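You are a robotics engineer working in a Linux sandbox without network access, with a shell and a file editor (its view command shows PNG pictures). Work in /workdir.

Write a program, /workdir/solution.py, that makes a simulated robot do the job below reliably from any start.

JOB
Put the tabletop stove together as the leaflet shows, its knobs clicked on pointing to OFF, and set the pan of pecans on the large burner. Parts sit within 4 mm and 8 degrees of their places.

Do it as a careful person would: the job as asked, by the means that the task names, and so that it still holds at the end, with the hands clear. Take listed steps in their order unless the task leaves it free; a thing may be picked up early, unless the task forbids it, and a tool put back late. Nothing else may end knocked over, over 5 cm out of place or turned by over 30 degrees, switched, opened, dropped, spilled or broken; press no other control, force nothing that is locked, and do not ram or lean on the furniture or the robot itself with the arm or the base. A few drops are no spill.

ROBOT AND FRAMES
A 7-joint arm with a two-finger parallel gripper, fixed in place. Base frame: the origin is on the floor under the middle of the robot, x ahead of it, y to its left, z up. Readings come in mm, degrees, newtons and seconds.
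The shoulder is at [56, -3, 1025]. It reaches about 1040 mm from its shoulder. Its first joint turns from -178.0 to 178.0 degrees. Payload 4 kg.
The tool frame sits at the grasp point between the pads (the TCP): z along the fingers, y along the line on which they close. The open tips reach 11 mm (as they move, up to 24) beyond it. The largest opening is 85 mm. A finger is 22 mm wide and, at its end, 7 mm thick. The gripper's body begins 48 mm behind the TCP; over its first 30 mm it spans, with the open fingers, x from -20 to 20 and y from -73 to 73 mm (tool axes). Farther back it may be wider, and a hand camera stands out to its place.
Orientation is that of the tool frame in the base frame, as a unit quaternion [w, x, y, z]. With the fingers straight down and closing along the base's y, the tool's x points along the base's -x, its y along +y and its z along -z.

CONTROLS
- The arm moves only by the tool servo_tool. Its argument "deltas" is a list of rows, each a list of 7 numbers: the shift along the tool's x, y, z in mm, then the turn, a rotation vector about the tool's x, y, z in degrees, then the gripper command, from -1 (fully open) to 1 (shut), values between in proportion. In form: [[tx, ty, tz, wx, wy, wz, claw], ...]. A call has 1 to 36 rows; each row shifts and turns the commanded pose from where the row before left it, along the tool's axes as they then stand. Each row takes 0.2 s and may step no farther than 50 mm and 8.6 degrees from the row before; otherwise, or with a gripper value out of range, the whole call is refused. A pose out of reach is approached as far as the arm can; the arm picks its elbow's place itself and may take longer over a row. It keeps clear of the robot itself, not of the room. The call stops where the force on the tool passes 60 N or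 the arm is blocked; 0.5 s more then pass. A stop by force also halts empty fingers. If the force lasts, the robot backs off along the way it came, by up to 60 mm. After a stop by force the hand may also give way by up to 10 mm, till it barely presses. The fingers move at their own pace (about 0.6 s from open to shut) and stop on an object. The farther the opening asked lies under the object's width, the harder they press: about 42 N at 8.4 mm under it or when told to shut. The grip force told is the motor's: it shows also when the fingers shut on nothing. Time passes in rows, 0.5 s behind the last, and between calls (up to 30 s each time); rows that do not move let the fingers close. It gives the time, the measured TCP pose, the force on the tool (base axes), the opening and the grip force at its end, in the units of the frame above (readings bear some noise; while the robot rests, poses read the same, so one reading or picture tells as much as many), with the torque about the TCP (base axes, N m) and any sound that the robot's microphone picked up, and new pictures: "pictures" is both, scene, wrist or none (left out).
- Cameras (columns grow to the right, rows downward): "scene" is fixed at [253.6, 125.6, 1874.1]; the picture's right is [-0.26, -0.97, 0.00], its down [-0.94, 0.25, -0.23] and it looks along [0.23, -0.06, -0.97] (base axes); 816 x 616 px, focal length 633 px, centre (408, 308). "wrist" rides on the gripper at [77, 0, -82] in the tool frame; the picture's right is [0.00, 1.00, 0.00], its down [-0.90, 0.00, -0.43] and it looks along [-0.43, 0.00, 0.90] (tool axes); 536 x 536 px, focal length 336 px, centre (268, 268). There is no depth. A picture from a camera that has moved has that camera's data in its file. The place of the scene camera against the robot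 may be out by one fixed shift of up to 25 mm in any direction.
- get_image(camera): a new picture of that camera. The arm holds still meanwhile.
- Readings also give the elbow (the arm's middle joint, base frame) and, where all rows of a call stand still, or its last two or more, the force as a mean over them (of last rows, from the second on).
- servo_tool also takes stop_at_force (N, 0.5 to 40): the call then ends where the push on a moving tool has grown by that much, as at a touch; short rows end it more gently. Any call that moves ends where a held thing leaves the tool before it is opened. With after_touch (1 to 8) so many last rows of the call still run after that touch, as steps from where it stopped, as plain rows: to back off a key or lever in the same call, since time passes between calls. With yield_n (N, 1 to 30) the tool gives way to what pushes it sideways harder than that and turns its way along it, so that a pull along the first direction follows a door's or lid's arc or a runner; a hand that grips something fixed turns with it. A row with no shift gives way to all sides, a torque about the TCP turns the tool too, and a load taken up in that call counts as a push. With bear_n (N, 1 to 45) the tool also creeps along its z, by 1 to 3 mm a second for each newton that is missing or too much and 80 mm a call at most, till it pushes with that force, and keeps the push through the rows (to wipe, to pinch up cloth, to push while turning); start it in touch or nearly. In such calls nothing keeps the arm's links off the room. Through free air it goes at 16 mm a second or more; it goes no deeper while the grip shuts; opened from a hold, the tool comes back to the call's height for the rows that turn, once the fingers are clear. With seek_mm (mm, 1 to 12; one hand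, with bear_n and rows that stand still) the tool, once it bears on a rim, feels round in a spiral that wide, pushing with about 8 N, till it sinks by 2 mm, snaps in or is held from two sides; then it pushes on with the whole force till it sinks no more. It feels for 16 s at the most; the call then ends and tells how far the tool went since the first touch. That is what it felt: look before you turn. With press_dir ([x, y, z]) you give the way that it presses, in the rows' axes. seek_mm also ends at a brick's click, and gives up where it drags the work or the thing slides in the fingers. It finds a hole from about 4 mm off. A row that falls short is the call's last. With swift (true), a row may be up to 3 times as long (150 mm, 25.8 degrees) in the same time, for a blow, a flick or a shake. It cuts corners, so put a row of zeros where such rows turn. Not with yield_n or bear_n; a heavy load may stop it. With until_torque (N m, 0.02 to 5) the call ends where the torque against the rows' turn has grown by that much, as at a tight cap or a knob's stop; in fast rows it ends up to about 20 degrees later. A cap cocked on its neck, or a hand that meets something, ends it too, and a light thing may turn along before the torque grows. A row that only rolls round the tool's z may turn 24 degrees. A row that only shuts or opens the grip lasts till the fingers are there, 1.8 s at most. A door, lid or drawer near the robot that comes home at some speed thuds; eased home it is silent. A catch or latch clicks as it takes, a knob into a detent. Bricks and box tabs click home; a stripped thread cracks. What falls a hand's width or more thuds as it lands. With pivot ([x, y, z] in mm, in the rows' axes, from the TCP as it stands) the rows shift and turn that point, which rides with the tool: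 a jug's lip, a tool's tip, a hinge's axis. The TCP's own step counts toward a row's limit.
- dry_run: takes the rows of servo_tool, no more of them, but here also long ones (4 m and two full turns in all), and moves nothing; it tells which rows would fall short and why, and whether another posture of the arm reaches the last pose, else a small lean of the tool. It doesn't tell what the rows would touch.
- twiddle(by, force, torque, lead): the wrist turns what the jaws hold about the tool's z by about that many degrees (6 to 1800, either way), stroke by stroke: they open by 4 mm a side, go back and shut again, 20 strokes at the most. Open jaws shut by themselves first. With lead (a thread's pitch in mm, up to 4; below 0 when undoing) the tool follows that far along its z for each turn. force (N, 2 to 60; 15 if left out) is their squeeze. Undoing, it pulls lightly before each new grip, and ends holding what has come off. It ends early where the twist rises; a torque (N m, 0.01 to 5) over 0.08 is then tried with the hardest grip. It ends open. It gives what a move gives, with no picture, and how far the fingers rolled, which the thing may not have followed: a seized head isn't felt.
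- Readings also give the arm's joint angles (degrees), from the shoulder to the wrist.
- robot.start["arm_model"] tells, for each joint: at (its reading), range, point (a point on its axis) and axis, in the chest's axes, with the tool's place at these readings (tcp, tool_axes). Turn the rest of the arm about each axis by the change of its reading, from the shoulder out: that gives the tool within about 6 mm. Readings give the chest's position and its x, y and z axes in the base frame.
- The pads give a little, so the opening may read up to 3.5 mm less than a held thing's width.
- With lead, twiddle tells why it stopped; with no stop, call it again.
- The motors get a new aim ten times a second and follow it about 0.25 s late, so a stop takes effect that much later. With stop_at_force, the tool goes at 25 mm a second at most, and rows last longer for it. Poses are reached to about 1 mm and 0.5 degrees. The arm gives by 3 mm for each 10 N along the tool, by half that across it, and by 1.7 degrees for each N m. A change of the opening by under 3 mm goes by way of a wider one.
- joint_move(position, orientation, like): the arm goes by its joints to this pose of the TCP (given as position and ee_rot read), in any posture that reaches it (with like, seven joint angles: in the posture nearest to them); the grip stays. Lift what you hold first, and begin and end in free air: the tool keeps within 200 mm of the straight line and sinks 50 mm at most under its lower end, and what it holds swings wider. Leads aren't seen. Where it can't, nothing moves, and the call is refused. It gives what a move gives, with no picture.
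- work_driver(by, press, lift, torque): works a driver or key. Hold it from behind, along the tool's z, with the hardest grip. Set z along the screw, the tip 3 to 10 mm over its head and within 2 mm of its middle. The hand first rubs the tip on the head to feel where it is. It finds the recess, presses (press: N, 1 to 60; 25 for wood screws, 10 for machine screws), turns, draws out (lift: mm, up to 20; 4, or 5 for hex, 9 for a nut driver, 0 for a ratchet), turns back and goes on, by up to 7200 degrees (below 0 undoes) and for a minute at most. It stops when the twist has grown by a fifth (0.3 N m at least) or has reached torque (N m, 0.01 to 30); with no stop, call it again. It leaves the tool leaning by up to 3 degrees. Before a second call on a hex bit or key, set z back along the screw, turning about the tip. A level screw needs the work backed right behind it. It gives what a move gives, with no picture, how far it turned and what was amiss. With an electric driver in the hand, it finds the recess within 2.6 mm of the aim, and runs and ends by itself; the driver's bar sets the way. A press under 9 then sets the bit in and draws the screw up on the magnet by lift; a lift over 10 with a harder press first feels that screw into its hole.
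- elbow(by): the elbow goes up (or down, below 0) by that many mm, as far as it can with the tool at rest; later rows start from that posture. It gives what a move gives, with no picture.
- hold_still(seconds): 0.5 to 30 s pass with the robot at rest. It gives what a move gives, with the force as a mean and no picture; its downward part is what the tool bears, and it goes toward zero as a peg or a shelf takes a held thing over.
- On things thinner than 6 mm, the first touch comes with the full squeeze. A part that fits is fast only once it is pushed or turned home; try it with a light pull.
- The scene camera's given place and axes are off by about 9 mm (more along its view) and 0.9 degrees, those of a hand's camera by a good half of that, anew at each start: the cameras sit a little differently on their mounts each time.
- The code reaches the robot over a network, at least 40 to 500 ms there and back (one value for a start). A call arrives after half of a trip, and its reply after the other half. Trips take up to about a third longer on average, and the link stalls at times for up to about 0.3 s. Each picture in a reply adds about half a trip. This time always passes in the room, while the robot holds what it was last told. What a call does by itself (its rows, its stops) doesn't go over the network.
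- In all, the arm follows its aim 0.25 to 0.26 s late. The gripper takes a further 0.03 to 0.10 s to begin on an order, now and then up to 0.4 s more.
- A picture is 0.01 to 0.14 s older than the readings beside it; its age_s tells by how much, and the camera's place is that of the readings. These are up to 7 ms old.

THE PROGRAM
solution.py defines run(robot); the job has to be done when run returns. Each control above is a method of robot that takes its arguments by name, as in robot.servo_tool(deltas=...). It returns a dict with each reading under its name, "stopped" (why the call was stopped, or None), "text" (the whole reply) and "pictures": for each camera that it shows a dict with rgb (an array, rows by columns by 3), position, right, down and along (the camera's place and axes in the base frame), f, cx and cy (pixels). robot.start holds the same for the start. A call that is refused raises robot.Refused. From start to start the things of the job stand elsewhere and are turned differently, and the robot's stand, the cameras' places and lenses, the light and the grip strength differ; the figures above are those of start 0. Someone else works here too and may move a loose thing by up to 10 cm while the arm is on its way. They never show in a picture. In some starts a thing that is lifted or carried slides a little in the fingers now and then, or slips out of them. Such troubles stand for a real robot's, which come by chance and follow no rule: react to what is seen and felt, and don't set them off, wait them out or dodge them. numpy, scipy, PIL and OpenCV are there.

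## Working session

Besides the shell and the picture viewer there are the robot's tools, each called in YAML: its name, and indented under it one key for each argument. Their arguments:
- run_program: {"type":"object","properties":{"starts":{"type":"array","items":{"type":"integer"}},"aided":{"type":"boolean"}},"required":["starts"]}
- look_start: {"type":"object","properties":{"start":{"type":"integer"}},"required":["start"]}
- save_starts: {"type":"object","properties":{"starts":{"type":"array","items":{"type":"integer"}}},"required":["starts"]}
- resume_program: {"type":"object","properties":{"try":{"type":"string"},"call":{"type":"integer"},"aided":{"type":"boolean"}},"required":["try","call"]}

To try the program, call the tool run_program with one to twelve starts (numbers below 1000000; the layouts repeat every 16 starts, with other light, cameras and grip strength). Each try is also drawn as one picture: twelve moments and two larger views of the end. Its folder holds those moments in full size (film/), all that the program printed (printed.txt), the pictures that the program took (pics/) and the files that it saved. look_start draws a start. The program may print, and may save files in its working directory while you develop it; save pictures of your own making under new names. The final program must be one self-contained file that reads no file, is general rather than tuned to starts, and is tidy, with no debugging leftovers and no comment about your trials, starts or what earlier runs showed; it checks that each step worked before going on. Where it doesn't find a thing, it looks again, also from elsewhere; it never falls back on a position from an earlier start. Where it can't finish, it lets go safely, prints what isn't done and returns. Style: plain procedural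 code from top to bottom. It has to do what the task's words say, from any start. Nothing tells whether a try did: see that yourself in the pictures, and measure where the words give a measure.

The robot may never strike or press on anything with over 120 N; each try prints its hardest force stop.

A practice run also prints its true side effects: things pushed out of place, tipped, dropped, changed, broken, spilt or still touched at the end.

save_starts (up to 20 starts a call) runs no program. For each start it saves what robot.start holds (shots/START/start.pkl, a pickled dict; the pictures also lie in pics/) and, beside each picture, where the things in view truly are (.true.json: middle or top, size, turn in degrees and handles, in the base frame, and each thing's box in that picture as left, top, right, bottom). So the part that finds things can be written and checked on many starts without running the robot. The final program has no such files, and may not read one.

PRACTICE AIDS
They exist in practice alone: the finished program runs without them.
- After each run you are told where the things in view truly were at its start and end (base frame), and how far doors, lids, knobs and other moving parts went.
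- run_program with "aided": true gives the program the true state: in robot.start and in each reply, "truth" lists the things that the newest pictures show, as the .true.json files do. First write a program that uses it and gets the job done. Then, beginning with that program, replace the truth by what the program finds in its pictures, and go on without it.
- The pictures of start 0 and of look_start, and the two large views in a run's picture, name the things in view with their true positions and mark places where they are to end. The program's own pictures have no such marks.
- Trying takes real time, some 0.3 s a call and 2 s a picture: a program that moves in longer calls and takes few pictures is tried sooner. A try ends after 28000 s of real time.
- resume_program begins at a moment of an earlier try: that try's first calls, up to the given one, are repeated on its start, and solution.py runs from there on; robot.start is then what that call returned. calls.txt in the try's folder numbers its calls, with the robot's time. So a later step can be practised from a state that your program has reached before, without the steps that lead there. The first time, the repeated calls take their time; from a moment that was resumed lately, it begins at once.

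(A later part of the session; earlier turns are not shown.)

View /workdir/w/o.png

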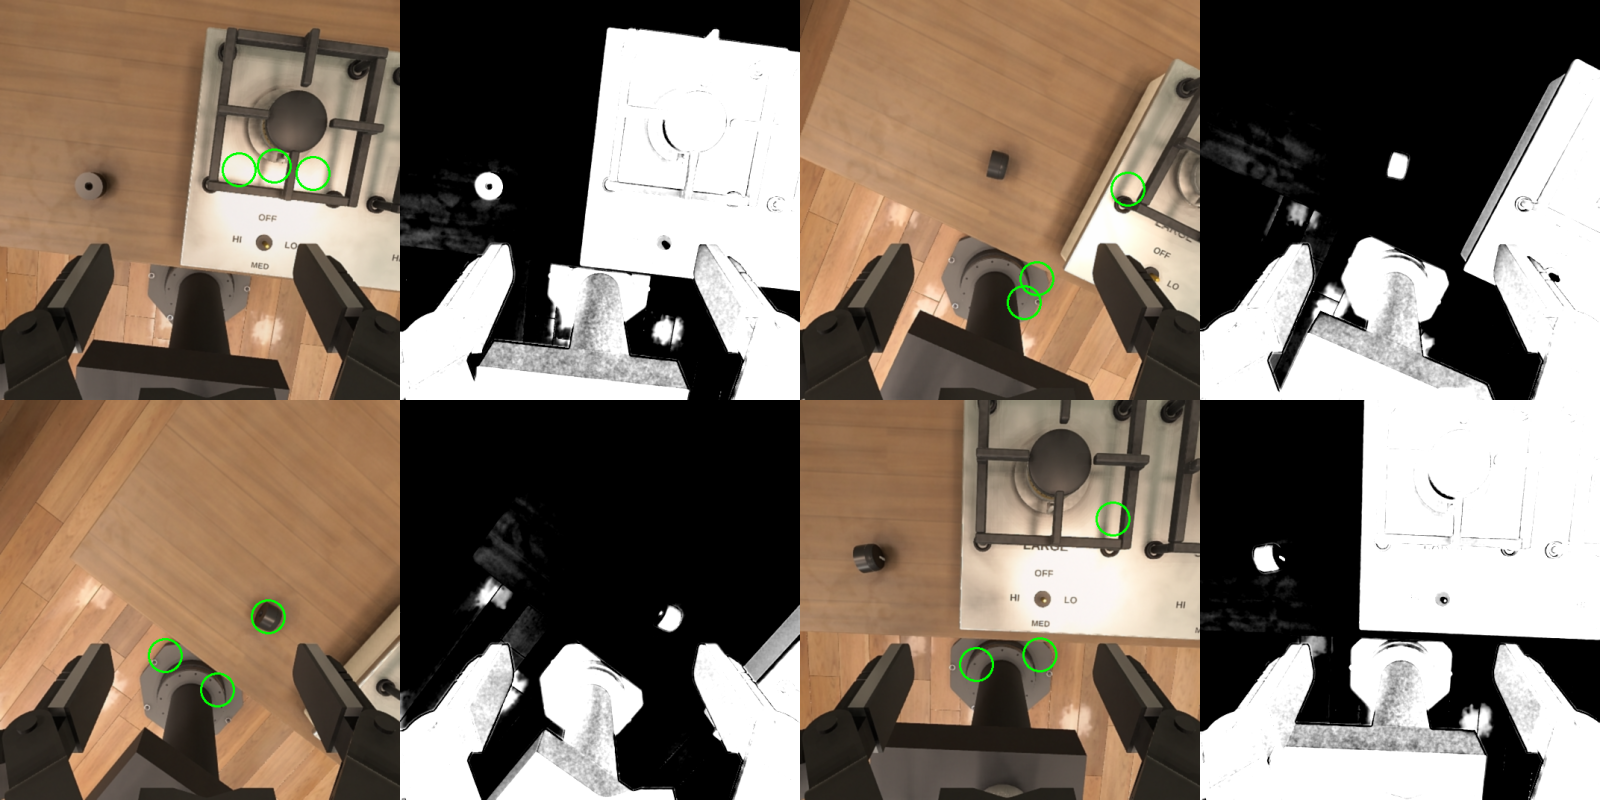

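```bash
cd /workdir; wc -l src/*.py; md5sum solution.py w/final_v1.py; cat src/c_find.py
```

```text
  329 src/a_shapes.py
  222 src/b_see.py
  292 src/c_find.py
  345 src/d_move.py
  452 src/e_job.py
   82 src/z_dev.py
 1722 total
6dce24fa5b029a204c74505be74e7579  solution.py
6dce24fa5b029a204c74505be74e7579  w/final_v1.py


# ---------------------------------------------------------------- finding things

FIXED = 1e-3
FOUND_SHARE, KEPT_SHARE = 0.6, 0.45


def new_thing(form, place=None, side=None):
    """kind: its shape when upright; sure: it was at its pose when last looked for; done: it is
    in its place; score, hits: the share and the number of its edge points that a fit met."""
    return SimpleNamespace(kind=form, shape=form, pose=place, side=side, sure=False, done=False,
                           score=0.0, hits=0, tries=0, doubts=0)


def others(job, thing=None):
    """All things that have been seen, but for this one."""
    return [other for other in [job.stove, job.leaflet] + job.parts
            if other is not thing and other.pose is not None]


def covers(job, thing=None):
    """The things that may hide this one."""
    return [other for other in others(job, thing) if other.sure]


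def plan_view(view, form, level, things, cell):
    """A picture laid out on a level plane: its points, which of them show, which have the
    shape's colour and which are not bare table."""
    eye = view.camera[:3, 3]
    corners = np.array([(u, v, 1) for u in (-1, 1) for v in (-1, 1)]) * (*view.centre / view.f, 1)
    rays = corners @ view.camera[:3, :3].T
    spread = rays[:, :2] * (eye[2] - level) / np.maximum(-rays[:, 2:], 0.05)
    ground = eye[:2] + np.clip(spread, -450, 450)
    x, y = np.meshgrid(*(np.arange(v.min(), v.max(), cell) for v in ground.T), indexing="ij")
    points = np.dstack([x, y, np.full(x.shape, level)])
    pixels, coarse = project(view, points), points[1::4, 1::4]
    clear = in_sight(view, coarse.reshape(-1, 3), things).reshape(coarse.shape[:2])
    known = sample(view.free, pixels) * cv2.resize(clear.astype(np.float32), x.shape[::-1]) > 0.9
    own, grey = (sample(view.colours[name], pixels) * known for name in (form.colour, "grey"))
    covered = np.maximum(own, grey) if form.family == "ring" else own
    return points, known.astype(np.float32), (own, covered)


def patterns(form, yaw, cell):
    """Where, seen from above, a thing has its colour and where the table must show."""
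    count = int((form.radius + 16) / cell)
    grid = np.mgrid[-count:count + 1, -count:count + 1, :1][..., 0].transpose(1, 2, 0) * cell
    x, y, _ = apply(pose(yaw=-yaw), grid).transpose(2, 0, 1)
    if form is STOVE:
        gap = np.maximum(abs(x) - 140, abs(y) - 200)
        return (gap < 0) & (gap > -25), (gap > 0) & (gap < 14)
    if form is LEAFLET:
        gap = np.maximum(-x, abs(y) - 212)
        return (gap < 0) & (x < 30), (gap > 0) & (gap < 20) & (x < 20)
    if form is GRATE:
        gap = np.abs(np.maximum(abs(x), abs(y)) - 74)
        return gap < 4, (gap > 11) & (gap < 17)
    gap = np.hypot(x, y) - form.radius
    return (gap < -1) & (gap > -14), (gap > 3) & (gap < 10)


def pattern_mean(values, known, pattern):
    kernel = pattern.astype(np.float32) / np.float32(pattern.sum())
    cover, total = (cv2.filter2D(image, -1, kernel, borderType=cv2.BORDER_CONSTANT)
                    for image in (known, values))
    return np.where(cover > 0.45, total / np.maximum(cover, 0.45), np.nan)


def candidates(view, form, foot, yaws, things, count):
    """The places at this height where the picture's colours fit the shape best."""
    cell = max(2.0, form.radius / 50)
    points, known, layers = plan_view(view, form, foot + form.level, things, cell)
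    means = np.array([[pattern_mean(layer, known, pattern)
                       for layer, pattern in zip(layers, patterns(form, yaw, cell))]
                      for yaw in yaws])
    scores = np.nan_to_num(means[:, 0] - means[:, 1])
    best, found = scores.max(0), []
    while len(found) < count and best.max() > 0.3:
        i, j = np.unravel_index(np.argmax(best), best.shape)
        yaw = yaws[scores[:, i, j].argmax()]
        found.append(new_thing(form, pose((*points[i, j, :2], foot), yaw)))
        found[-1].score = best[i, j]
        best[np.linalg.norm(points - points[i, j], axis=2) < 40] = 0
    return found


def spot_stove(job, view, level):
    """The best sighting of the stove with its top near this level."""
    slack = (20, 20, FIXED if job.calibrated else 30, FIXED, FIXED, 5)
    sightings = [new_thing(STOVE)]
    for seen in candidates(view, STOVE, level, np.arange(0, 180, 6.0), [], 2):
        for turn in (0, 180):
            stove = new_thing(STOVE, seen.pose @ pose(yaw=turn))
            fit_edges([view], stove, [], slack, (16, 8), edges=STOVE.rim)
            fit_edges([view], stove, [], slack, (4, 3, 2))
            sightings.append(stove)
    return max(sightings, key=lambda stove: stove.score)


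def stove_near(view, place, things, slack):
    """The stove as the picture shows it, within some 25 mm of this pose."""
    seen = new_thing(STOVE, place)
    seen.pose = best_pose(view, seen, things, shifted(place, 26, 2))
    fit_edges([view], seen, things, slack, (8, 5), all_edges(STOVE))
    fit_edges([view], seen, things, slack, (4, 3, 2, 1.5))
    return seen


def spot_leaflet(job, view):
    """Keeps the best sighting of the leaflet, which stands about parallel to the stove."""
    yaws = wrap(heading(job.stove.pose), 180) + np.arange(-15, 16, 3.0)
    for seen in candidates(view, LEAFLET, job.table, yaws, [job.stove], 1):
        if seen.score > max(job.leaflet.score, 0.5) and apart(seen.pose, job.stove.pose) > 300:
            job.leaflet = seen


def shows(view, part, things):
    """Whether most of the part should be in the picture."""
    form = part.shape
    rim = min(form.radius, 74) * ray(np.arange(0, 360, 15)) + form.level * UP
    return in_sight(view, apply(part.pose, rim), things).mean() > 0.6


def shifted(place, reach, step):
    steps = np.arange(-reach, reach + step / 2, step)
    return [pose((x, y, 0)) @ place for x in steps for y in steps]


def best_fit(view, form, starts, things, slack, reaches, frame=None):
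    """Fits a shape from each of these poses; the first is favoured a little."""
    fits = [new_thing(form, start) for start in starts]
    for fit in fits:
        fit_edges([view], fit, things, slack, reaches, frame=frame)
    return max(fits, key=lambda fit: fit.score + 0.02 * (fit is fits[0]))


def turned_pan(view, pan, things):
    """The pan turned to where the picture shows its handle, if more of its edges fit then."""
    fits = [new_thing(PAN, pan.pose), new_thing(PAN, pan.pose)]
    turn_to_mark(view, fits[1], things)
    for fit in fits:
        fit_edges([view], fit, things, (5, 5, FIXED, FIXED, FIXED, 5), (2, 1.5))
    return fits[1] if fits[1].hits > fits[0].hits + 10 else fits[0]


def measure(view, part, things):
    """The part as the picture shows it, if it stands within a few mm of its pose."""
    form = part.shape
    starts = [part.pose, best_pose(view, part, things, shifted(part.pose, 4, 1))]
    if form is PAN:
        starts += shifted(part.pose, 3, 3)
    slack = (5, 5, FIXED, FIXED, FIXED, 5 if form.large else FIXED)
    fit = best_fit(view, form, starts, things, slack, (3, 2, 1.5))
    return turned_pan(view, fit, things) if form is PAN and not part.sure else fit


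def overlaps(part, thing):
    """Whether the two could not both be where they are said to be."""
    if thing.shape.family in ("stove", "leaflet"):
        middle = apply(inverse(thing.pose), part.pose[:3, 3])
        return side_gap(middle, thing.shape.solids).min() < 10
    small, large = sorted((part.shape, thing.shape), key=lambda form: form.radius)
    if large is GRATE and not small.large:
        return False
    return apart(part.pose, thing.pose) < 0.6 * (small.radius + large.radius)


def scan(job, view):
    """Brings the places of the loose parts up to date with a picture."""
    loose = [part for part in job.parts if not part.done and part is not job.held]
    checked = [part for part in loose if part.sure and shows(view, part, covers(job, part))]
    for part in checked:
        seen = measure(view, part, covers(job, part))
        part.sure = seen.score > KEPT_SHARE
        if part.sure:
            part.pose = seen.pose

    sightings, large = [], [t for t in covers(job) if t is job.stove or t is job.held]
    for form in {part.kind.name: part.kind for part in loose}.values():
        yaws = np.arange(0, 90, 6.0) if form is GRATE else [0]
        for guess in candidates(view, form, job.table, yaws, large, 8):
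            if not any(overlaps(guess, thing) for thing in covers(job)):
                seen = measure(view, guess, covers(job))
                if seen.score > FOUND_SHARE:
                    sightings.append((guess.score + seen.score, seen))
    for _, seen in sorted(sightings, key=lambda sighting: -sighting[0]):
        if any(overlaps(seen, thing) for thing in covers(job)):
            continue
        ways = [(part, 500 if part.pose is None else apart(part.pose, seen.pose))
                for part in loose if part.kind is seen.kind]
        ways = [(part, way) for part, way in ways
                if not part.sure or (way < 130 and not any(part is other for other in checked))]
        if ways:
            part = min(ways, key=lambda pair: pair[1])[0]
            part.shape, part.pose, part.sure = part.kind, seen.pose, True
            checked.append(part)


# ---------------------------------------------------------------- finding a part that has fallen

def attitudes(form, step):
    """The ways in which a part may come to lie, as poses about its middle."""
    tilts, spins = range(0, 181, step), (0,)
    if form.large:
        tilts, spins = (0, 12, 24), range(0, form.period, 6 if form is GRATE else 20)
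    return [pose(yaw=way) @ twist(turn=(0, tilt, 0)) @ pose(-UP * form.top / 2, spin - way)
            for tilt in tilts for spin in spins
            for way in np.linspace(0, 360, int(360 / step * np.sin(np.radians(tilt))) + 2)[1:]]


def doubled(vectors):
    """Vectors at twice their angle, so that opposite ones are the same."""
    x, y = vectors[..., 0], vectors[..., 1]
    return np.stack([x * x - y * y, 2 * x * y], -1)


def strange_edges(view, things, sigma):
    """The directions of the picture's edges, but for those that belong to the known things."""
    slope = np.stack(np.gradient(view.rgb, axis=(1, 0)), -1)
    field = doubled(slope).mean(2) / (np.square(slope).sum(3).mean(2) + 16)[..., None]
    strange = view.free.copy()
    for thing in things:
        points = visible_edges(view, thing, things, all_edges(thing.shape))[0]
        for x, y in project(view, apply(thing.pose, points)):
            cv2.circle(strange, (round(x), round(y)), 3, 0, -1)
    return smooth(field, sigma) * strange[..., None]


def edge_match(view, field, form, middles, lies):
    """How well the edges fit the shape for each attitude and each place of its middle."""
    scores = np.zeros((len(lies), len(middles)), np.float32)
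    for score, lie in zip(scores, lies):
        thing = new_thing(form, pose(middles.mean(0)) @ lie)
        edges = visible_edges(view, thing, [], all_edges(form))
        points, along, outward, _ = (rows[::3] for rows in edges)
        if len(points) > 5:
            across = edge_normals(view, thing.pose, points, along, outward)[1]
            met = sample(field, project(view, middles[:, None] + apply(lie, points)))
            score += (met * doubled(across)).sum((1, 2)) / np.sqrt(len(points))
    return scores


def on_stove(job, points):
    return side_gap(apply(inverse(job.stove.pose), points)[:, None], STOVE.solids)[:, 0] < -12


def likely_places(job, view, part):
    """The three places below the camera where the part may lie, in any attitude, with scores."""
    form, things = part.kind, covers(job, part)
    spots = np.mgrid[-165:166:3.0, -165:166:3.0, :1].reshape(3, -1).T + view.camera[:3, 3]
    spots[:, 2] = job.table + form.top / 2
    levels = {form.seat} if form is PAN else {0, form.seat * (form.period == 0)}
    high = on_stove(job, spots)
    spots = np.vstack([spots[~high]] + [spots[high] + UP * (STOVE_HEIGHT + z) for z in levels])
    weight = np.ones(len(spots))
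    if not form.large:
        weight = (sample(smooth(view.colours[form.colour], 6), project(view, spots))
                  * in_sight(view, spots, [job.leaflet])
                  * (1 + in_sight(view, spots - 4 * UP, things)) / 2)
    spots, weight, places = spots[weight > 0.2], weight[weight > 0.2], []
    if len(spots):
        field = strange_edges(view, things, 1.3)
        scores = edge_match(view, field, form, spots, attitudes(form, 30)).max(0) * weight
        for _ in range(3):
            places.append((scores.max(), spots[scores.argmax()]))
            scores[np.linalg.norm(spots - places[-1][1], axis=1) < 35] = 0
    return places


def best_lie(job, views, part, spot, eye):
    """Fits the part in any attitude to the views, near a spot on which the eye has seen it."""
    form, things, lies = part.kind, covers(job, part), attitudes(part.kind, 20)
    offsets = range(-15, 16, 3) if form.large else range(-9, 10, 3)
    middles = np.array([spot + (x, y, 0) + rise * unit(eye - spot)
                        for x in offsets for y in offsets for rise in range(-32, 53, 4)])
    fields = [(view, strange_edges(view, things, 2)) for view in views]
    scores = sum(edge_match(*field, form, middles, lies) for field in fields)
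    slack, fits = (4, 4, 4, 10, 10, 5 if form.large else FIXED), [new_thing(form)]
    for i in np.argsort(-scores.max(1))[:10]:
        fit = new_thing(form, pose(middles[scores[i].argmax()]) @ lies[i])
        fit_edges(views, fit, things, slack, (10, 6, 4), all_edges(form))
        if form is PAN:
            turns = [fit.pose @ pose(yaw=yaw) for yaw in range(0, 360, 2)]
            matches = sum(edge_match(*field, form, np.zeros((1, 3)), turns) for field in fields)
            fit.pose = turns[matches.argmax()]
        fit_edges(views, fit, things, slack, (4, 3, 2, 1.5), all_edges(form))
        points = apply(fit.pose, skin(form.solids, 6))
        ground = job.table + STOVE_HEIGHT * on_stove(job, points)
        if fit.hits > 110 and (points[:, 2] > ground - 4).all():
            fits.append(fit)
    return max(fits, key=lambda fit: fit.hits * fit.score)
```

```bash
cd /workdir; cat src/e_job.py
```

```text
# ---------------------------------------------------------------- looking round

def rise_to(job, height):
    with suppress(OutOfReach):
        if job.aim[2, 3] < height:
            move(job, raised(job.aim, height - job.aim[2, 3]))


def face_table(job):
    """Brings the arm, elbow up and wrist in mid range, over the table in front of it."""
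    hand = viewpoint(job, job.shoulder + (430, -30, 300), 0, 18)
    x, y, z, w = Rotation.from_matrix(hand[:3, :3]).as_quat().tolist()
    try:
        reply = job.robot.joint_move(position=hand[:3, 3].tolist(), orientation=[w, x, y, z],
                                     like=[0, 15, 0, 70, 0, 85, 0])
    except job.robot.Refused:
        return rise_to(job, hand[2, 3])
    take_readings(job, reply)
    job.aim = job.hand


def find_stove(job):
    """Looks down on the table in front of the robot until the stove shows."""
    for x, y in ((430, -30), (430, 280), (430, -330), (620, 0)):
        eye = job.shoulder + (x, y, 300)
        view = look(job, eye, 0)
        for level in eye[2] - np.array([520, 460, 590]):
            seen = spot_stove(job, view, level)
            if seen.score > KEPT_SHARE:
                job.stove.pose, job.stove.sure = seen.pose, True
                return
    raise Stuck("the stove was not found")


def fit_mount(job, sights):
    """Fits the camera's place on the hand and the stove's pose to (view, points, pixels)."""
    start = job.stove.pose

    def errors(x):
        place, misses = start @ pose(x[6:9], x[9]), [x[:6] / (1, 1, 1, 0.15, 0.15, 0.15) / 4]
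        for view, points, pixels in sights:
            view.camera = view.given @ twist(x[:3], x[3:6])
            misses.append((project(view, apply(place, points)) - pixels).ravel())
        return np.concatenate(misses)

    best = least_squares(errors, np.zeros(10), loss="soft_l1")
    job.mount, job.stove.pose = twist(best.x[:3], best.x[3:6]), start @ pose(best.x[6:9], best.x[9])
    return np.sqrt(np.mean(best.fun ** 2))


def calibrate(job):
    """Measures the stove from all round, and with it how the camera sits on the hand."""
    sights, error = [], np.inf
    for turn, tilt in ((0, 10), (130, 35), (0, 42), (-130, 35)):
        view = look_at(job, job.stove.pose[:3, 3], 290, turn, tilt)
        seen = stove_near(view, job.stove.pose, [], (10, 10, 10, 1, 1, 1))
        if seen.score > KEPT_SHARE:
            points = visible_edges(view, seen, [])[0]
            sights.append((view, points, project(view, apply(seen.pose, points))))
            error = fit_mount(job, sights)
    job.calibrated = len(sights) == 4 and error < 0.8
    job.table = job.stove.pose[2, 3] - STOVE_HEIGHT


def survey(job):
    """Finds the stove, then the leaflet and the parts beside and behind it."""
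    for _ in range(3):
        job.mount = np.eye(4)
        find_stove(job)
        calibrate(job)
        if job.calibrated:
            break
    else:
        raise Stuck("the stove could not be measured")
    for offset in (0, 60, -60):
        for part in job.parts:
            part.pose, part.sure = None, False
        for x, y, yaw in ((100, -320, -90), (200, 0, 0), (100, 320, 90)):
            view = look(job, job.stove.pose[:3, 3] + (x + offset, y, 420), yaw, 21)
            spot_leaflet(job, view)
            scan(job, view)
        if all(part.sure or search(job, part) for part in job.parts):
            break
    feet = [apply(thing.pose, skin(thing.shape.solids[:1], 20)) for thing in others(job)]
    job.table_area = cv2.convexHull(np.vstack(feet)[:, :2].astype(np.float32))


def search_views(job, part):
    """Looks over the table bit by bit, beginning where the part was last seen."""
    middle = job.stove.pose[:3, 3]
    spots = [middle + (x, y, 300) for x in (-60, 250) for y in (-450, -150, 150, 450)]
    if part.pose is not None:
        spots.append(np.append(part.pose[:2, 3], middle[2] + 300))
        spots.sort(key=lambda spot: np.linalg.norm(spot[:2] - part.pose[:2, 3]))
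    for spot in spots:
        view = look(job, spot)
        scan(job, view)
        yield view


def search(job, part):
    """Tells whether the part was found standing on the table."""
    return any(part.sure for _ in search_views(job, part))


def examine(job, part):
    """Finds a part however and wherever it lies, looking at each likely place from three sides."""
    form, places, tried = part.kind, [], []
    for view in search_views(job, part):
        found = ([(99, apply(part.pose, UP * form.top / 2))] if part.sure
                 else likely_places(job, view, part))
        places += [(score, spot, view.camera[:3, 3]) for score, spot in found]
        places = [place for place in places
                  if all(np.linalg.norm(place[1] - old) > 20 for old in tried)]
        if not places:
            continue
        _, spot, eye = max(places, key=lambda place: place[0])
        tried.append(spot)
        views = [look_at(job, spot, 170 + 1.4 * form.radius, turn, 28) for turn in (120, 0, -120)]
        fit = best_lie(job, views, part, spot, eye)
        part.sure = fit.score > KEPT_SHARE
        if part.sure:
            part.shape, change = overturned(form) if lean(fit.pose) > 115 else (form, np.eye(4))
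            part.pose = fit.pose @ change
            if lean(part.pose) < 4:
                part.pose = pose(part.pose[:3, 3], heading(part.pose))
            return
    raise Stuck(f"the {form.name} was not found")


def look_down_on(job, part, x=0, y=0):
    return look(job, part.pose[:3, 3] + (x, y, 170 + 1.4 * part.shape.radius))


def locate(job, part):
    """Measures a part from right above; tells whether any notch, pointer or handle showed."""
    for x, y in ((0, 0), (0, 0), (-30, 30), (30, -30), (-30, -30)):
        if not part.sure and not search(job, part):
            break
        before = part.pose
        view = look_down_on(job, part, x, y)
        scan(job, view)
        if part.sure and apart(before, part.pose) < 20:
            examined = part.shape is PAN and before[2, 3] > job.table + STOVE_HEIGHT
            if part.shape.period != 360 or examined or turn_to_mark(view, part, covers(job, part)):
                return True
    if not part.sure:
        raise Mishap(f"the {part.shape.name} could not be measured")
    return False


def next_part(job):
    return next((part for part in job.parts if not part.done), None)


def review(job):
    """Checks from above that the stove and what has been put on it are where they should be.
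    The parts are not judged while a lost one may lie on top of them."""
    before = job.stove.pose
    view = look(job, before[:3, 3] + (30, 0, 360))
    seen = stove_near(view, before, covers(job, job.stove), (10, 10, FIXED, FIXED, FIXED, 3))
    if seen.score < KEPT_SHARE:
        seen = spot_stove(job, view, before[2, 3])
    if seen.score > FOUND_SHARE and np.abs(steps_of([before, seen.pose])).max() > 3:
        job.stove.pose = seen.pose
    placed = [part for part in job.parts if part.done]
    for part in placed:
        part.pose = job.stove.pose @ inverse(before) @ part.pose
    wanted = next_part(job)
    for part in placed if wanted is None or wanted.sure else ():
        cover = COVERED_BY.get(part.shape.family)
        covered = any(other.side == part.side and other.shape.family == cover for other in placed)
        if not covered and not stands_at(view, part, covers(job, part)):
            part.done = sits_at(job, look_down_on(job, part), part, part.pose)


# ---------------------------------------------------------------- handling a part

APPROACH = 80.0
COVERED_BY = {"base": "ring", "ring": "cap", "cap": "grate", "grate": "pan"}


def stands_at(view, part, things):
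    """Whether the picture shows the part where it is thought to be."""
    seen = measure(view, part, things)
    return seen.score > KEPT_SHARE and apart(seen.pose, part.pose) < 4


def pick(job, part, grip):
    """Grasps a part, looking at it from just above and again between the open fingers."""
    form, planned = part.shape, part.pose
    gap = hand_room(job, part, planned, grip)[0]
    job.asked_opening = wide_opening(form)
    travel(job, raised(planned @ grip, APPROACH))
    scan(job, take_view(job))
    if not part.sure or np.abs(steps_of([planned, part.pose])).max() > 4:
        raise Mishap(f"the {form.name} has been moved")
    if hand_room(job, part, part.pose, grip)[0] < min(gap - 3, 3):
        raise Mishap(f"something has come too near the {form.name}")
    target = part.pose @ grip
    if feel(job, raised(target, 25), 5, 5) or feel(job, target, 5, 2.5):
        raise Mishap(f"the fingers met something on the way to the {form.name}")
    if part.doubts < 2 and not stands_at(take_view(job), part, covers(job, part)):
        part.doubts += 1
        raise Mishap(f"the {form.name} is not between the fingers")
    part.doubts = 0
    set_opening(job, 0)
    if not gripping(job, part):
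        raise Mishap(f"the fingers did not close on the {form.name}")
    job.held, job.grip = part, inverse(part.pose) @ job.hand
    job.grip = job.grip @ pose((0, (inverse(job.grip) @ grip)[1, 3], 0))


def measure_held(job, view):
    """Finds how the part now lies in the fingers; tells whether it showed."""
    part, things = job.held, covers(job, job.held)
    pads = job.hand @ pose((0, 0, tip_reach(job.opening) - 6))
    starts = [part.pose]
    for sag in range(-8, 9, 2) if part.shape is GRATE else (0,):
        slides = [pads @ twist((x, 0, z), (sag, a, 0)) @ inverse(pads) @ part.pose
                  for x in range(-12, 13, 2) for z in range(-4, 11, 2) for a in range(-18, 19, 3)]
        starts.append(best_pose(view, part, things, slides))
    slack = (4, 1, 4, 4, 4, 3) if part.shape is GRATE else (4, 1, 4, 1.5, 4, FIXED)
    frame = inverse(part.pose) @ pads
    fit = best_fit(view, part.shape, starts, things, slack, (5, 3, 2, 1.5), frame)
    if fit.score < KEPT_SHARE:
        return False
    if part.shape is KNOB:
        turn_to_mark(view, fit, things)
    part.pose, job.grip = fit.pose, inverse(fit.pose) @ job.hand
    return True


def bring_above(job, goal):
    """Holds the part level right above its goal, allowing for any slide in the fingers.
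    The pan sags a little and rights itself when it is set down."""
    part = job.held
    above = raised(goal, part.shape.entry + 22)
    for _ in range(3):
        travel(job, above @ job.grip)
        if part.shape is not PAN and not measure_held(job, take_view(job)):
            raise Mishap(f"the {part.shape.name} does not lie right in the fingers")
        if np.abs(steps_of([part.pose, above])).max() < 4:
            break
    if hand_room(job, part, goal, job.grip)[0] < 0.5 or strain(job, goal @ job.grip) > 150:
        raise Mishap(f"the {part.shape.name} has slid too far in the fingers")
    move(job, raised(goal, part.shape.entry + 8) @ job.grip)


def lower(job, goal):
    """Lowers the held part until it bears; tells whether it has gone home."""
    part, form, job.heard = job.held, job.held.shape, ""
    feel(job, raised(goal, -8) @ job.grip, 6 if form.period == 0 else 9, 1.6)
    if form is not KNOB:
        return part.pose[2, 3] - goal[2, 3] < (form.entry if form is PAN else 3.5)
    if "snap" not in job.heard:
        feel(job, raised(job.aim, -8), 14, 0.7)
    return "snap" in job.heard


def centre_pan(job, goal):
    """Slides the pan, once the grate bears it, by what it has come down off the middle."""
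    pan = job.held
    seen = measure(take_view(job), new_thing(PAN, goal), covers(job, pan))
    if seen.score > KEPT_SHARE and apart(seen.pose, goal) > 1:
        job.grip = inverse(seen.pose) @ job.hand
        feel(job, pose(goal[:3, 3] - seen.pose[:3, 3]) @ job.aim, 8, 0.5)


def release(job, way=UP):
    """Lets the part go and draws the hand away."""
    part, job.held = job.held, None
    set_opening(job, wide_opening(part.shape))
    move(job, pose(APPROACH * way) @ job.aim)


def sits_at(job, view, part, goal):
    """Measures a part that has been let go; tells whether it is at its goal."""
    form, things = part.shape, covers(job, part)
    tilt = 1 if form is PAN else 4
    slack = (4, 4, 4, tilt, tilt, 4 if form.large else FIXED)
    starts = [goal, part.pose, best_pose(view, new_thing(form, goal), things, shifted(goal, 14, 2))]
    fit = best_fit(view, form, starts, things, slack, (5, 3, 2, 1.5))
    part.sure = fit.score > KEPT_SHARE
    if not part.sure or (form is KNOB and not turn_to_mark(view, fit, things)):
        return False
    part.pose = fit.pose
    miss = steps_of([place @ pose(UP * form.level) for place in (goal, fit.pose)])[0]
    return np.linalg.norm(miss[:3]) < 2.8 and np.abs(miss[3:5 if form is PAN else 6]).max() < 5


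def set_aside(job, goal=None):
    """Puts what the hand holds down on a free spot of the table, as upright as it can."""
    part = job.held
    if goal is None:
        goals = free_spots(job, part) if part.shape.large else righting_goals(job, part)
        goal = best_goal(job, part, job.grip, goals, 250)[0]
    if goal is None:
        raise Stuck(f"there is no room to put the {part.shape.name} down")
    travel(job, raised(goal, 30) @ job.grip)
    feel(job, raised(goal, -10) @ job.grip, 5, 2)
    release(job, -job.aim[:3, 2])
    part.pose, part.sure = goal, True
    if lean_left(part, goal) > 5:
        lose(job, part)


def move_aside(job, part):
    """Moves a loose part to a free spot of the table."""
    plan = plan_grasp(job, part, free_spots(job, part))
    if plan is None or hand_room(job, part, part.pose, plan[0])[0] < 0:
        raise Mishap(f"the {part.shape.name} cannot be moved aside")
    pick(job, part, plan[0])
    set_aside(job, plan[1])


def take_nearer_twin(job, part):
    """Grates and knobs are alike: lets the one that lies nearer go to this side."""
    seat = seat_of(job, part)
    for twin in job.parts:
        if (twin.shape is part.shape and twin.sure and part.sure and not twin.done
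                and apart(twin.pose, seat) < apart(part.pose, seat)):
            part.pose, twin.pose = twin.pose, part.pose


def make_room(job, part, grip):
    """Checks that the part can be taken with this grip; first moves any loose part in its way."""
    loose = [other for other in job.parts if other is not part and other.sure and not other.done]
    gap, blocker = room(apply(part.pose, skin(part.shape.solids, 6)) + UP * 8, loose)
    if gap > 1 or lean(part.pose) > 4:
        gap, blocker = hand_room(job, part, part.pose, grip)
    if gap < 2 and any(blocker is other for other in loose):
        locate(job, blocker)
        move_aside(job, blocker)
        raise Mishap(f"the {blocker.shape.name} lay in the way of the {part.shape.name}")
    if gap < -3 or strain(job, part.pose @ grip) > 200:
        raise Mishap(f"the {part.shape.name} cannot be reached")


def stand_up(job, part):
    """Examines a part and, while it lies on its side or upside down, tips it toward upright."""
    for _ in range(4):
        examine(job, part)
        if lean_left(part, part.pose) < 45:
            return
        grip = plan_righting(job, part)
        make_room(job, part, grip)
        pick(job, part, grip)
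        set_aside(job)
    raise Mishap(f"the {part.shape.name} does not stand up")


def put_in_place(job, part):
    """Takes a part from where it lies to its place and checks that it sits there."""
    form = part.kind
    if part.tries == 1:
        take_nearer_twin(job, part)
    elif not (form.large and (part.sure or search(job, part))):
        stand_up(job, part)
    if not locate(job, part):
        move_aside(job, part)
        raise Mishap(f"it did not show which way the {form.name} was turned")
    grip, goal = plan_grasp(job, part, goals_for(job, part))
    make_room(job, part, grip)
    pick(job, part, grip)
    for _ in range(3):
        bring_above(job, goal)
        if lower(job, goal):
            break
    else:
        raise Mishap(f"the {form.name} does not go home")
    if form is PAN:
        centre_pan(job, goal)
    release(job)
    part.done = (sits_at(job, take_view(job), part, goal)
                 or sits_at(job, look_down_on(job, part), part, goal))
    if not part.done:
        raise Mishap(f"the {form.name} does not sit right")


def free_hand(job):
    """Sets down whatever is held, lifts the open hand clear and untwists the arm."""
    if job.held is not None:
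        set_aside(job)
    if job.asked_opening == 0:
        set_opening(job, min(job.opening + 20, 85))
    if job.table is not None:
        rise_to(job, job.table + 170)
        if abs(job.joints[2]) > 50 or abs(job.joints[4]) > 90 or job.joints[5] < 0:
            rise_to(job, job.table + 340)
            face_table(job)


# ---------------------------------------------------------------- the job

def new_job(robot):
    """hand, aim: the measured and the commanded pose of the tool; lens: the camera's given pose
    on it; mount: the correction to that; table: the height of the table's top."""
    start = robot.start
    job = SimpleNamespace(robot=robot, held=None, grip=None, heard="", asked_opening=85,
                          table=None, mount=np.eye(4), calibrated=False, wood_warmth=None,
                          stove=new_thing(STOVE), leaflet=new_thing(LEAFLET),
                          parts=[new_thing(form, side=side) for form, side in STEPS])
    take_readings(job, start)
    job.aim = job.hand
    job.shoulder = np.add(start["chest position"], (*start["arm_model"]["point"][0][:2], 0))
    job.lens = inverse(job.hand) @ camera_pose(start["pictures"]["wrist"])
    return job


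def assemble(job):
    """Puts the parts in place in the leaflet's order, beginning a step again if it goes wrong."""
    for _ in range(60):
        try:
            free_hand(job)
            review(job)
            part = next_part(job)
            if part is None:
                return
            part.tries += 1
            if part.tries > 12:
                raise Stuck(f"the {part.shape.name} could not be put in its place")
            put_in_place(job, part)
        except (Mishap, job.robot.Refused) as mishap:
            print(f"Again: {mishap}.")
    raise Stuck("too much went wrong")


def let_go(job):
    """Leaves the hand empty and clear; if there is no free spot, sets things down where it is."""
    try:
        free_hand(job)
    except (Stuck, Mishap):
        if job.held is not None:
            feel(job, raised(job.aim, job.table - 10 - job.held.pose[2, 3]), 7, 4)
            release(job)


def run(robot):
    job = new_job(robot)
    try:
        face_table(job)
        survey(job)
        assemble(job)
        print("The stove is together and the pan stands on the large burner.")
    except (Stuck, Mishap, robot.Refused) as trouble:
        print(f"Stopped: {trouble}.")
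        with suppress(Mishap, robot.Refused):
            let_go(job)
        print("Not in place:", ", ".join(part.shape.name for part in job.parts if not part.done))
```

```bash
cd /workdir; cat src/d_move.py
```

```text
# ---------------------------------------------------------------- moving the arm

UPPER_ARM, FOREARM, WRIST_LENGTH = 420.0, 314.0, 309.0
WRIST_RANGE = (280.0, 705.0)
CAMERA_TILT = 25.5


def take_readings(job, reply):
    w, x, y, z = reply["ee_rot"]
    job.hand = pose(reply["position"])
    job.hand[:3, :3] = Rotation.from_quat([x, y, z, w]).as_matrix()
    job.opening, job.joints, job.elbow = reply["opening"], reply["joint angles"], reply["elbow"]
    job.heard += str(reply.get("heard") or "")
    if job.held is not None:
        job.held.pose = job.hand @ inverse(job.grip)


def azimuth(job, point):
    return np.degrees(np.arctan2(point[1] - job.shoulder[1], point[0] - job.shoulder[0]))


def hand_angles(job, hand):
    """The hand's turn from the direction of the arm, its pitch and its roll."""
    yaw, roll, pitch = Rotation.from_matrix((hand @ DOWNWARD)[:3, :3]).as_euler("ZXY", degrees=True)
    return np.array([wrap(yaw - azimuth(job, hand[:3, 3])), -pitch, roll])


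def wrist_offset(job, hand):
    return hand[:3, 3] - WRIST_LENGTH * hand[:3, 2] - job.shoulder


def wrist_angles(job, hand):
    """The last three joints' angles when the elbow is at its highest."""
    wrist = wrist_offset(job, hand)
    span = np.linalg.norm(wrist)
    cosine = (span ** 2 + FOREARM ** 2 - UPPER_ARM ** 2) / (2 * span * FOREARM)
    slope = np.degrees(np.arccos(wrist[2] / span) + np.arccos(np.clip(cosine, -1, 1)))
    forearm = pose(yaw=azimuth(job, job.shoulder + wrist)) @ twist(turn=(0, slope, 0))
    turn = forearm[:3, :3].T @ hand[:3, :3]
    return np.array([np.degrees(np.arctan2(turn[1, 2], turn[0, 2])), lean(turn),
                     np.degrees(np.arctan2(-turn[2, 1], turn[2, 0]))])


def within_reach(job, hand, span_range):
    """The hand pose, shifted to or from the shoulder until the wrist is within this range."""
    wrist = wrist_offset(job, hand)
    limits = np.sqrt(np.maximum(np.square(span_range) - wrist[2] ** 2, 200 ** 2))
    span = np.hypot(*wrist[:2])
    return pose(wrist * (1, 1, 0) * (np.clip(span, *limits) / span - 1)) @ hand


def between(job, start, end, shares):
    """Hand poses on a line, which bends in where the wrist would get out of reach.
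    The hand turns the way that its last joint allows."""
    first, last = (np.concatenate([hand[:3, 3], hand_angles(job, hand)]) for hand in (start, end))
    reach = max(WRIST_RANGE[1], *(np.linalg.norm(wrist_offset(job, hand)) for hand in (start, end)))
    return [within_reach(job, hand_pose(v[:3], azimuth(job, v) + v[3], v[4], v[5]), (0, reach))
            for v in first + np.outer(shares, last - first)]


def steps_of(path):
    steps = inverse(np.array(path[:-1])) @ np.array(path[1:])
    turns = Rotation.from_matrix(steps[:, :3, :3]).as_rotvec(degrees=True)
    return np.hstack([steps[:, :3, 3], turns])


def lose(job, part):
    """Notes that a part is no longer known to be more than somewhere near its last place."""
    part.shape, part.pose, part.sure = part.kind, pose((*part.pose[:2, 3], job.table)), False


def follow(job, path, **options):
    """Leads the hand through these poses, one to a row; tells whether it was stopped."""
    rows = [[*step, 1 - 2 * job.asked_opening / 85] for step in steps_of([job.aim] + path)]
    reply = job.robot.servo_tool(deltas=np.round(rows, 4).tolist(), **options)
    take_readings(job, reply)
    miss = steps_of([path[-1], job.hand])[0]
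    stopped, pressing = reply["stopped"], np.linalg.norm(reply["contact_force"]) > 18
    short = not stopped and not pressing and np.abs(miss).max() > 8
    halted = stopped or short or "out of reach" in reply["text"]
    job.aim = job.hand if halted else path[-1] @ twist(0.3 * miss[:3], 0.3 * miss[3:])
    if job.held is not None and job.asked_opening == 0 and not gripping(job, job.held):
        part, job.held = job.held, None
        lose(job, part)
        raise Mishap(f"the {part.shape.name} has slipped out of the fingers")
    if pressing and not stopped:
        raise Mishap("the hand presses on something")
    if short:
        raise OutOfReach("the arm has not reached its pose")
    return stopped


def gripping(job, part):
    """Whether the opening tells that the fingers have the part between them."""
    width = part.shape.width
    return max(width - 6, width / 2) < job.opening < width + 5


def move(job, target, stride=40.0):
    """Moves through free air, starting and ending gently."""
    for count in range(2, 35, 2):
        path = between(job, job.aim, target, (1 - np.cos(np.linspace(0, np.pi, count + 1))) / 2)
        sizes = np.linalg.norm(steps_of(path).reshape(-1, 2, 3), axis=2).max(0)
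        if sizes[0] <= min(stride, 1.2 * count + 4) and sizes[1] <= 8.4:
            stopped = follow(job, path[1:] + [target])
            if stopped:
                raise Mishap(f"the arm was {stopped}")
            return
    move(job, between(job, job.aim, target, [0.5])[0], stride)
    move(job, target, stride)


def feel(job, target, force, stride):
    """Moves slowly toward a pose; tells whether something was touched on the way."""
    way = steps_of([job.aim, target])[0]
    rows = max(np.linalg.norm(way[:3]) / stride, np.linalg.norm(way[3:]) / 3)
    count = int(np.clip(rows, 1, 35)) + 1
    return follow(job, between(job, job.aim, target, np.arange(1, count + 1) / count),
                  stop_at_force=force)


def set_opening(job, opening):
    job.asked_opening = opening
    follow(job, [job.aim] * 3)


@cache
def hand_points(opening):
    """Points on the hand in its own frame, set a little low to be safe."""
    points = np.vstack([skin(finger_solids(opening), 6), skin(WRIST_SOLIDS, 15)])
    points[:, 2] += 3 + 0.1 * (tip_reach(opening) - points[:, 2])
    return points


def gaps_to(points, thing, margin):
    """For the points that are not well above the thing: their distances beside its solids,
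    and their depths below the tops of these."""
    solids = thing.shape.solids
    local = apply(inverse(thing.pose), points)
    low = local[local[:, 2] < solids[:, 6].max() + margin][:, None]
    return side_gap(low, solids), solids[:, 6] - low[..., 2]


def room(points, things):
    """How far the points stay beside everything that is as high as they are, and the
    nearest such thing."""
    least, nearest = 100.0, None
    for thing in things:
        gaps, depths = gaps_to(points, thing, 0)
        if gaps[depths > 0].min(initial=least) < least:
            least, nearest = gaps[depths > 0].min(), thing
    return least, nearest


def rise_needed(points, things, margin):
    """How far the points must rise to clear the things by the margin."""
    return max([0.0] + [(depths[gaps < margin] + margin).max(initial=0)
                        for gaps, depths in (gaps_to(points, thing, margin) for thing in things)])


def travel(job, target):
    """Takes the hand to a pose, rising over whatever lies between."""
    body, margin = hand_points(round(max(job.opening, job.asked_opening))), 20
    if job.held is not None:
        margin = 28
        body = np.vstack([body, apply(inverse(job.grip), skin(job.held.shape.solids, 10))])
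    path = between(job, job.aim, target, np.linspace(0, 1, 40))
    rises = [rise_needed(apply(hand, body), others(job, job.held), margin) for hand in path]
    height = max([hand[2, 3] + rise for hand, rise in zip(path, rises) if rise > 0], default=0)
    if job.held is not None:
        height = max(height, target[2, 3])
    stops = [raised(hand, max(height - hand[2, 3], 0)) for hand in (job.aim, target)] + [target]
    for stop in stops:
        if np.abs(steps_of([job.aim, stop])).max() > 2:
            move(job, stop, 45 if job.held is None else 30)
        if job.table is not None and job.elbow[2] < job.table + 330:
            take_readings(job, job.robot.elbow(by=200))


def viewpoint(job, eye, yaw, pitch):
    """The hand pose that brings the camera as near to the eye point as the arm reaches."""
    hand = hand_pose((0, 0, 0), yaw, pitch)
    hand[:3, 3] = eye - (hand @ job.lens)[:3, 3]
    return within_reach(job, hand, WRIST_RANGE)


def take_view(job):
    return make_view(job, job.robot.get_image(camera="wrist")["pictures"]["wrist"])


def look(job, eye, yaw=None, pitch=18.0):
    """Takes a picture from this point, or from higher up if the open hand needs the room."""
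    job.asked_opening = 85
    hand = viewpoint(job, eye, azimuth(job, eye) if yaw is None else yaw, pitch)
    with suppress(OutOfReach):
        travel(job, raised(hand, rise_needed(apply(hand, hand_points(85)), others(job), 15)))
    return take_view(job)


def look_at(job, point, distance, turn, tilt):
    """Looks at a point from a side of it, which is turned from the far side by so much."""
    yaw = azimuth(job, point) + turn
    eye = apply(pose(point, yaw) @ twist(turn=(0, tilt, 0)), distance * UP)
    return look(job, eye, yaw, CAMERA_TILT - tilt)


# ---------------------------------------------------------------- choosing a grasp
# A grip is the pose of the hand in the frame of the part.

def wide_opening(form):
    return form.width + (26 if form is PAN else 16)


def grips_for(form, pitches):
    """Round parts are taken across, a grate by the ends of a prong, the pan by its wall."""
    if form is GRATE:
        holds = [(54.5 * ray(a), a + 90 * s, 0) for a in range(0, 360, 90) for s in (1, -1)]
    elif form is PAN:
        holds = [(66.5 * ray(a), a + 90 * s, 5.5 * s) for a in range(45, 316, 15) for s in (1, -1)]
    else:
        holds = [(np.zeros(3), a, 0) for a in range(0, 360, 10)]
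    grips = []
    for pitch in pitches:
        height = form.tips + (11 if form is PAN else ray(abs(pitch)) @ (10, 11, 0))
        grips += [hand_pose(point + UP * height, yaw, pitch, roll)
                  @ pose((0, 0, 10 - tip_reach(form.width))) for point, yaw, roll in holds]
    return grips


def strain(job, hand):
    """How awkward a hand pose is for the arm; above 100 it may not be reached."""
    turn, pitch, roll = np.abs(hand_angles(job, hand))
    swivel, bend, spin = np.abs(wrist_angles(job, hand))
    near, far = (np.linalg.norm(wrist_offset(job, raised(hand, rise))) for rise in (0, 100))
    beyond = max(WRIST_RANGE[0] - near, far - WRIST_RANGE[1], turn - 150, bend - 112, spin - 168)
    return (0.03 * turn + 0.3 * np.hypot(pitch, roll) + max(swivel - 80, 0)
            + 0.5 * max(25 - bend, 0) + 0.2 * max(beyond + 25, 0) + 10 * max(beyond, 0))


def hand_room(job, part, place, grip):
    """The room round the hand while it grasps or releases the part at this place."""
    form = part.shape
    body = np.vstack([hand_points(form.width), hand_points(wide_opening(form))])
    points = apply(place @ grip, body)
    if points[:, 2].min() < job.table - 1:
        return -50.0, None
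    return room(points, [thing for thing in others(job, part)
                         if not (thing.done and apart(thing.pose, place) < 10
                                 and {thing.shape.family, form.family} & {"ring", "cap"})])


def crowding(gap):
    """The cost of having only so much room."""
    return max(20 - gap, 0) + 8 * max(5 - gap, 0)


def best_goal(job, part, grip, goals, limit):
    """Of the (pose, cost) goals, the cheapest with this grip if it stays under the limit."""
    best = None
    for goal, cost in goals:
        if cost < limit:
            cost += strain(job, goal @ grip)
        if cost < limit:
            cost += crowding(hand_room(job, part, goal, grip)[0])
        if cost < limit:
            best, limit = goal, cost
    return best, limit


def plan_grasp(job, part, goals):
    """The grip and the goal that leave the most room for the least strain."""
    plan, least, grips = None, np.inf, grips_for(part.shape, range(-30, 41, 10))
    options = [(strain(job, part.pose @ grip), grip) for grip in grips]
    for cost, grip in sorted(options, key=lambda option: option[0]):
        if cost < least:
            cost += crowding(hand_room(job, part, part.pose, grip)[0])
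        if cost < least:
            goal, more = best_goal(job, part, grip, goals, least - cost)
            if goal is not None:
                plan, least = (grip, goal), cost + more
    return plan


def lean_left(part, place):
    """How far from upright the part is with the frame of its present shape at this place."""
    return lean(place) if part.shape is part.kind else 180 - lean(place)


def plan_righting(job, part):
    """The grip with which the hand, by pitching, can bring a fallen part nearest to upright."""
    pitches = [hand_pose((0, 0, 0), 0, pitch) for pitch in range(-50, 71, 10)]
    best, least = None, np.inf
    for grip in grips_for(part.shape, range(-70, 71, 5)):
        cost = strain(job, part.pose @ grip) + max(min(lean_left(part, hand @ inverse(grip))
                                                       for hand in pitches), 10)
        if cost < least:
            cost += crowding(hand_room(job, part, part.pose, grip)[0])
        if cost < least:
            best, least = grip, cost
    return best


def righting_goals(job, part):
    """Poses in which the held part touches a free spot of the table; upright ones are cheap."""
    goals, spots = [], free_spots(job, part)
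    for pitch in range(-54, 75, 3):
        tipped = hand_pose((0, 0, 0), 0, pitch) @ inverse(job.grip)
        tipped[:3, 3] -= (*apply(tipped, UP * part.shape.top / 2)[:2], lowest(part.shape, tipped))
        goals += [(pose(spot[:3, 3], yaw) @ tipped, cost + max(lean_left(part, tipped), 10))
                  for spot, cost in spots for yaw in range(0, 360, 20)]
    return sorted(goals, key=lambda goal: goal[1])


def seat_of(job, part):
    x = STEM_X if part.shape is KNOB else BURNER_X
    yaw = 180 if part.shape.family == "base" else 0
    return job.stove.pose @ pose((x, SIDE_Y[part.side], part.shape.seat), yaw)


def goals_for(job, part):
    """The poses in which the part is in its place, each with a cost."""
    seat, period = seat_of(job, part), part.shape.period
    if part.shape is PAN:
        return [(seat @ pose(yaw=HANDLE_HEADING + a), 0.6 * abs(a)) for a in range(-90, 91, 15)]
    return [(seat @ pose(yaw=yaw), 0) for yaw in range(0, 360, period or 15)]


def free_spots(job, part):
    """Poses spread over the table, among the other things, where the part has room, with costs."""
    outline, things = skin(part.shape.solids, 15) * (1, 1, 0), others(job, part)
    spots, spread = [], []
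    for x, y in np.mgrid[-420:421:30, -420:421:30].reshape(2, -1).T:
        middle = (part.pose[0, 3] + x, part.pose[1, 3] + y)
        inside = cv2.pointPolygonTest(job.table_area, middle, True) - min(part.shape.radius, 80)
        for yaw in range(0, 360, 90 if part.shape is PAN else 360) if inside > -10 else ():
            spot = pose((*middle, job.table), heading(part.pose) + yaw)
            gap = min(room(apply(spot, outline), things)[0], inside + 20)
            if gap > 8:
                spots.append((spot, 0.03 * np.hypot(x, y) + 0.5 * max(70 - gap, 0)))
    for spot, cost in sorted(spots, key=lambda spot: spot[1]):
        if all(np.abs(steps_of([spot, other])).max() > 50 for other, _ in spread):
            spread.append((spot, cost))
    return spread[:24]
```

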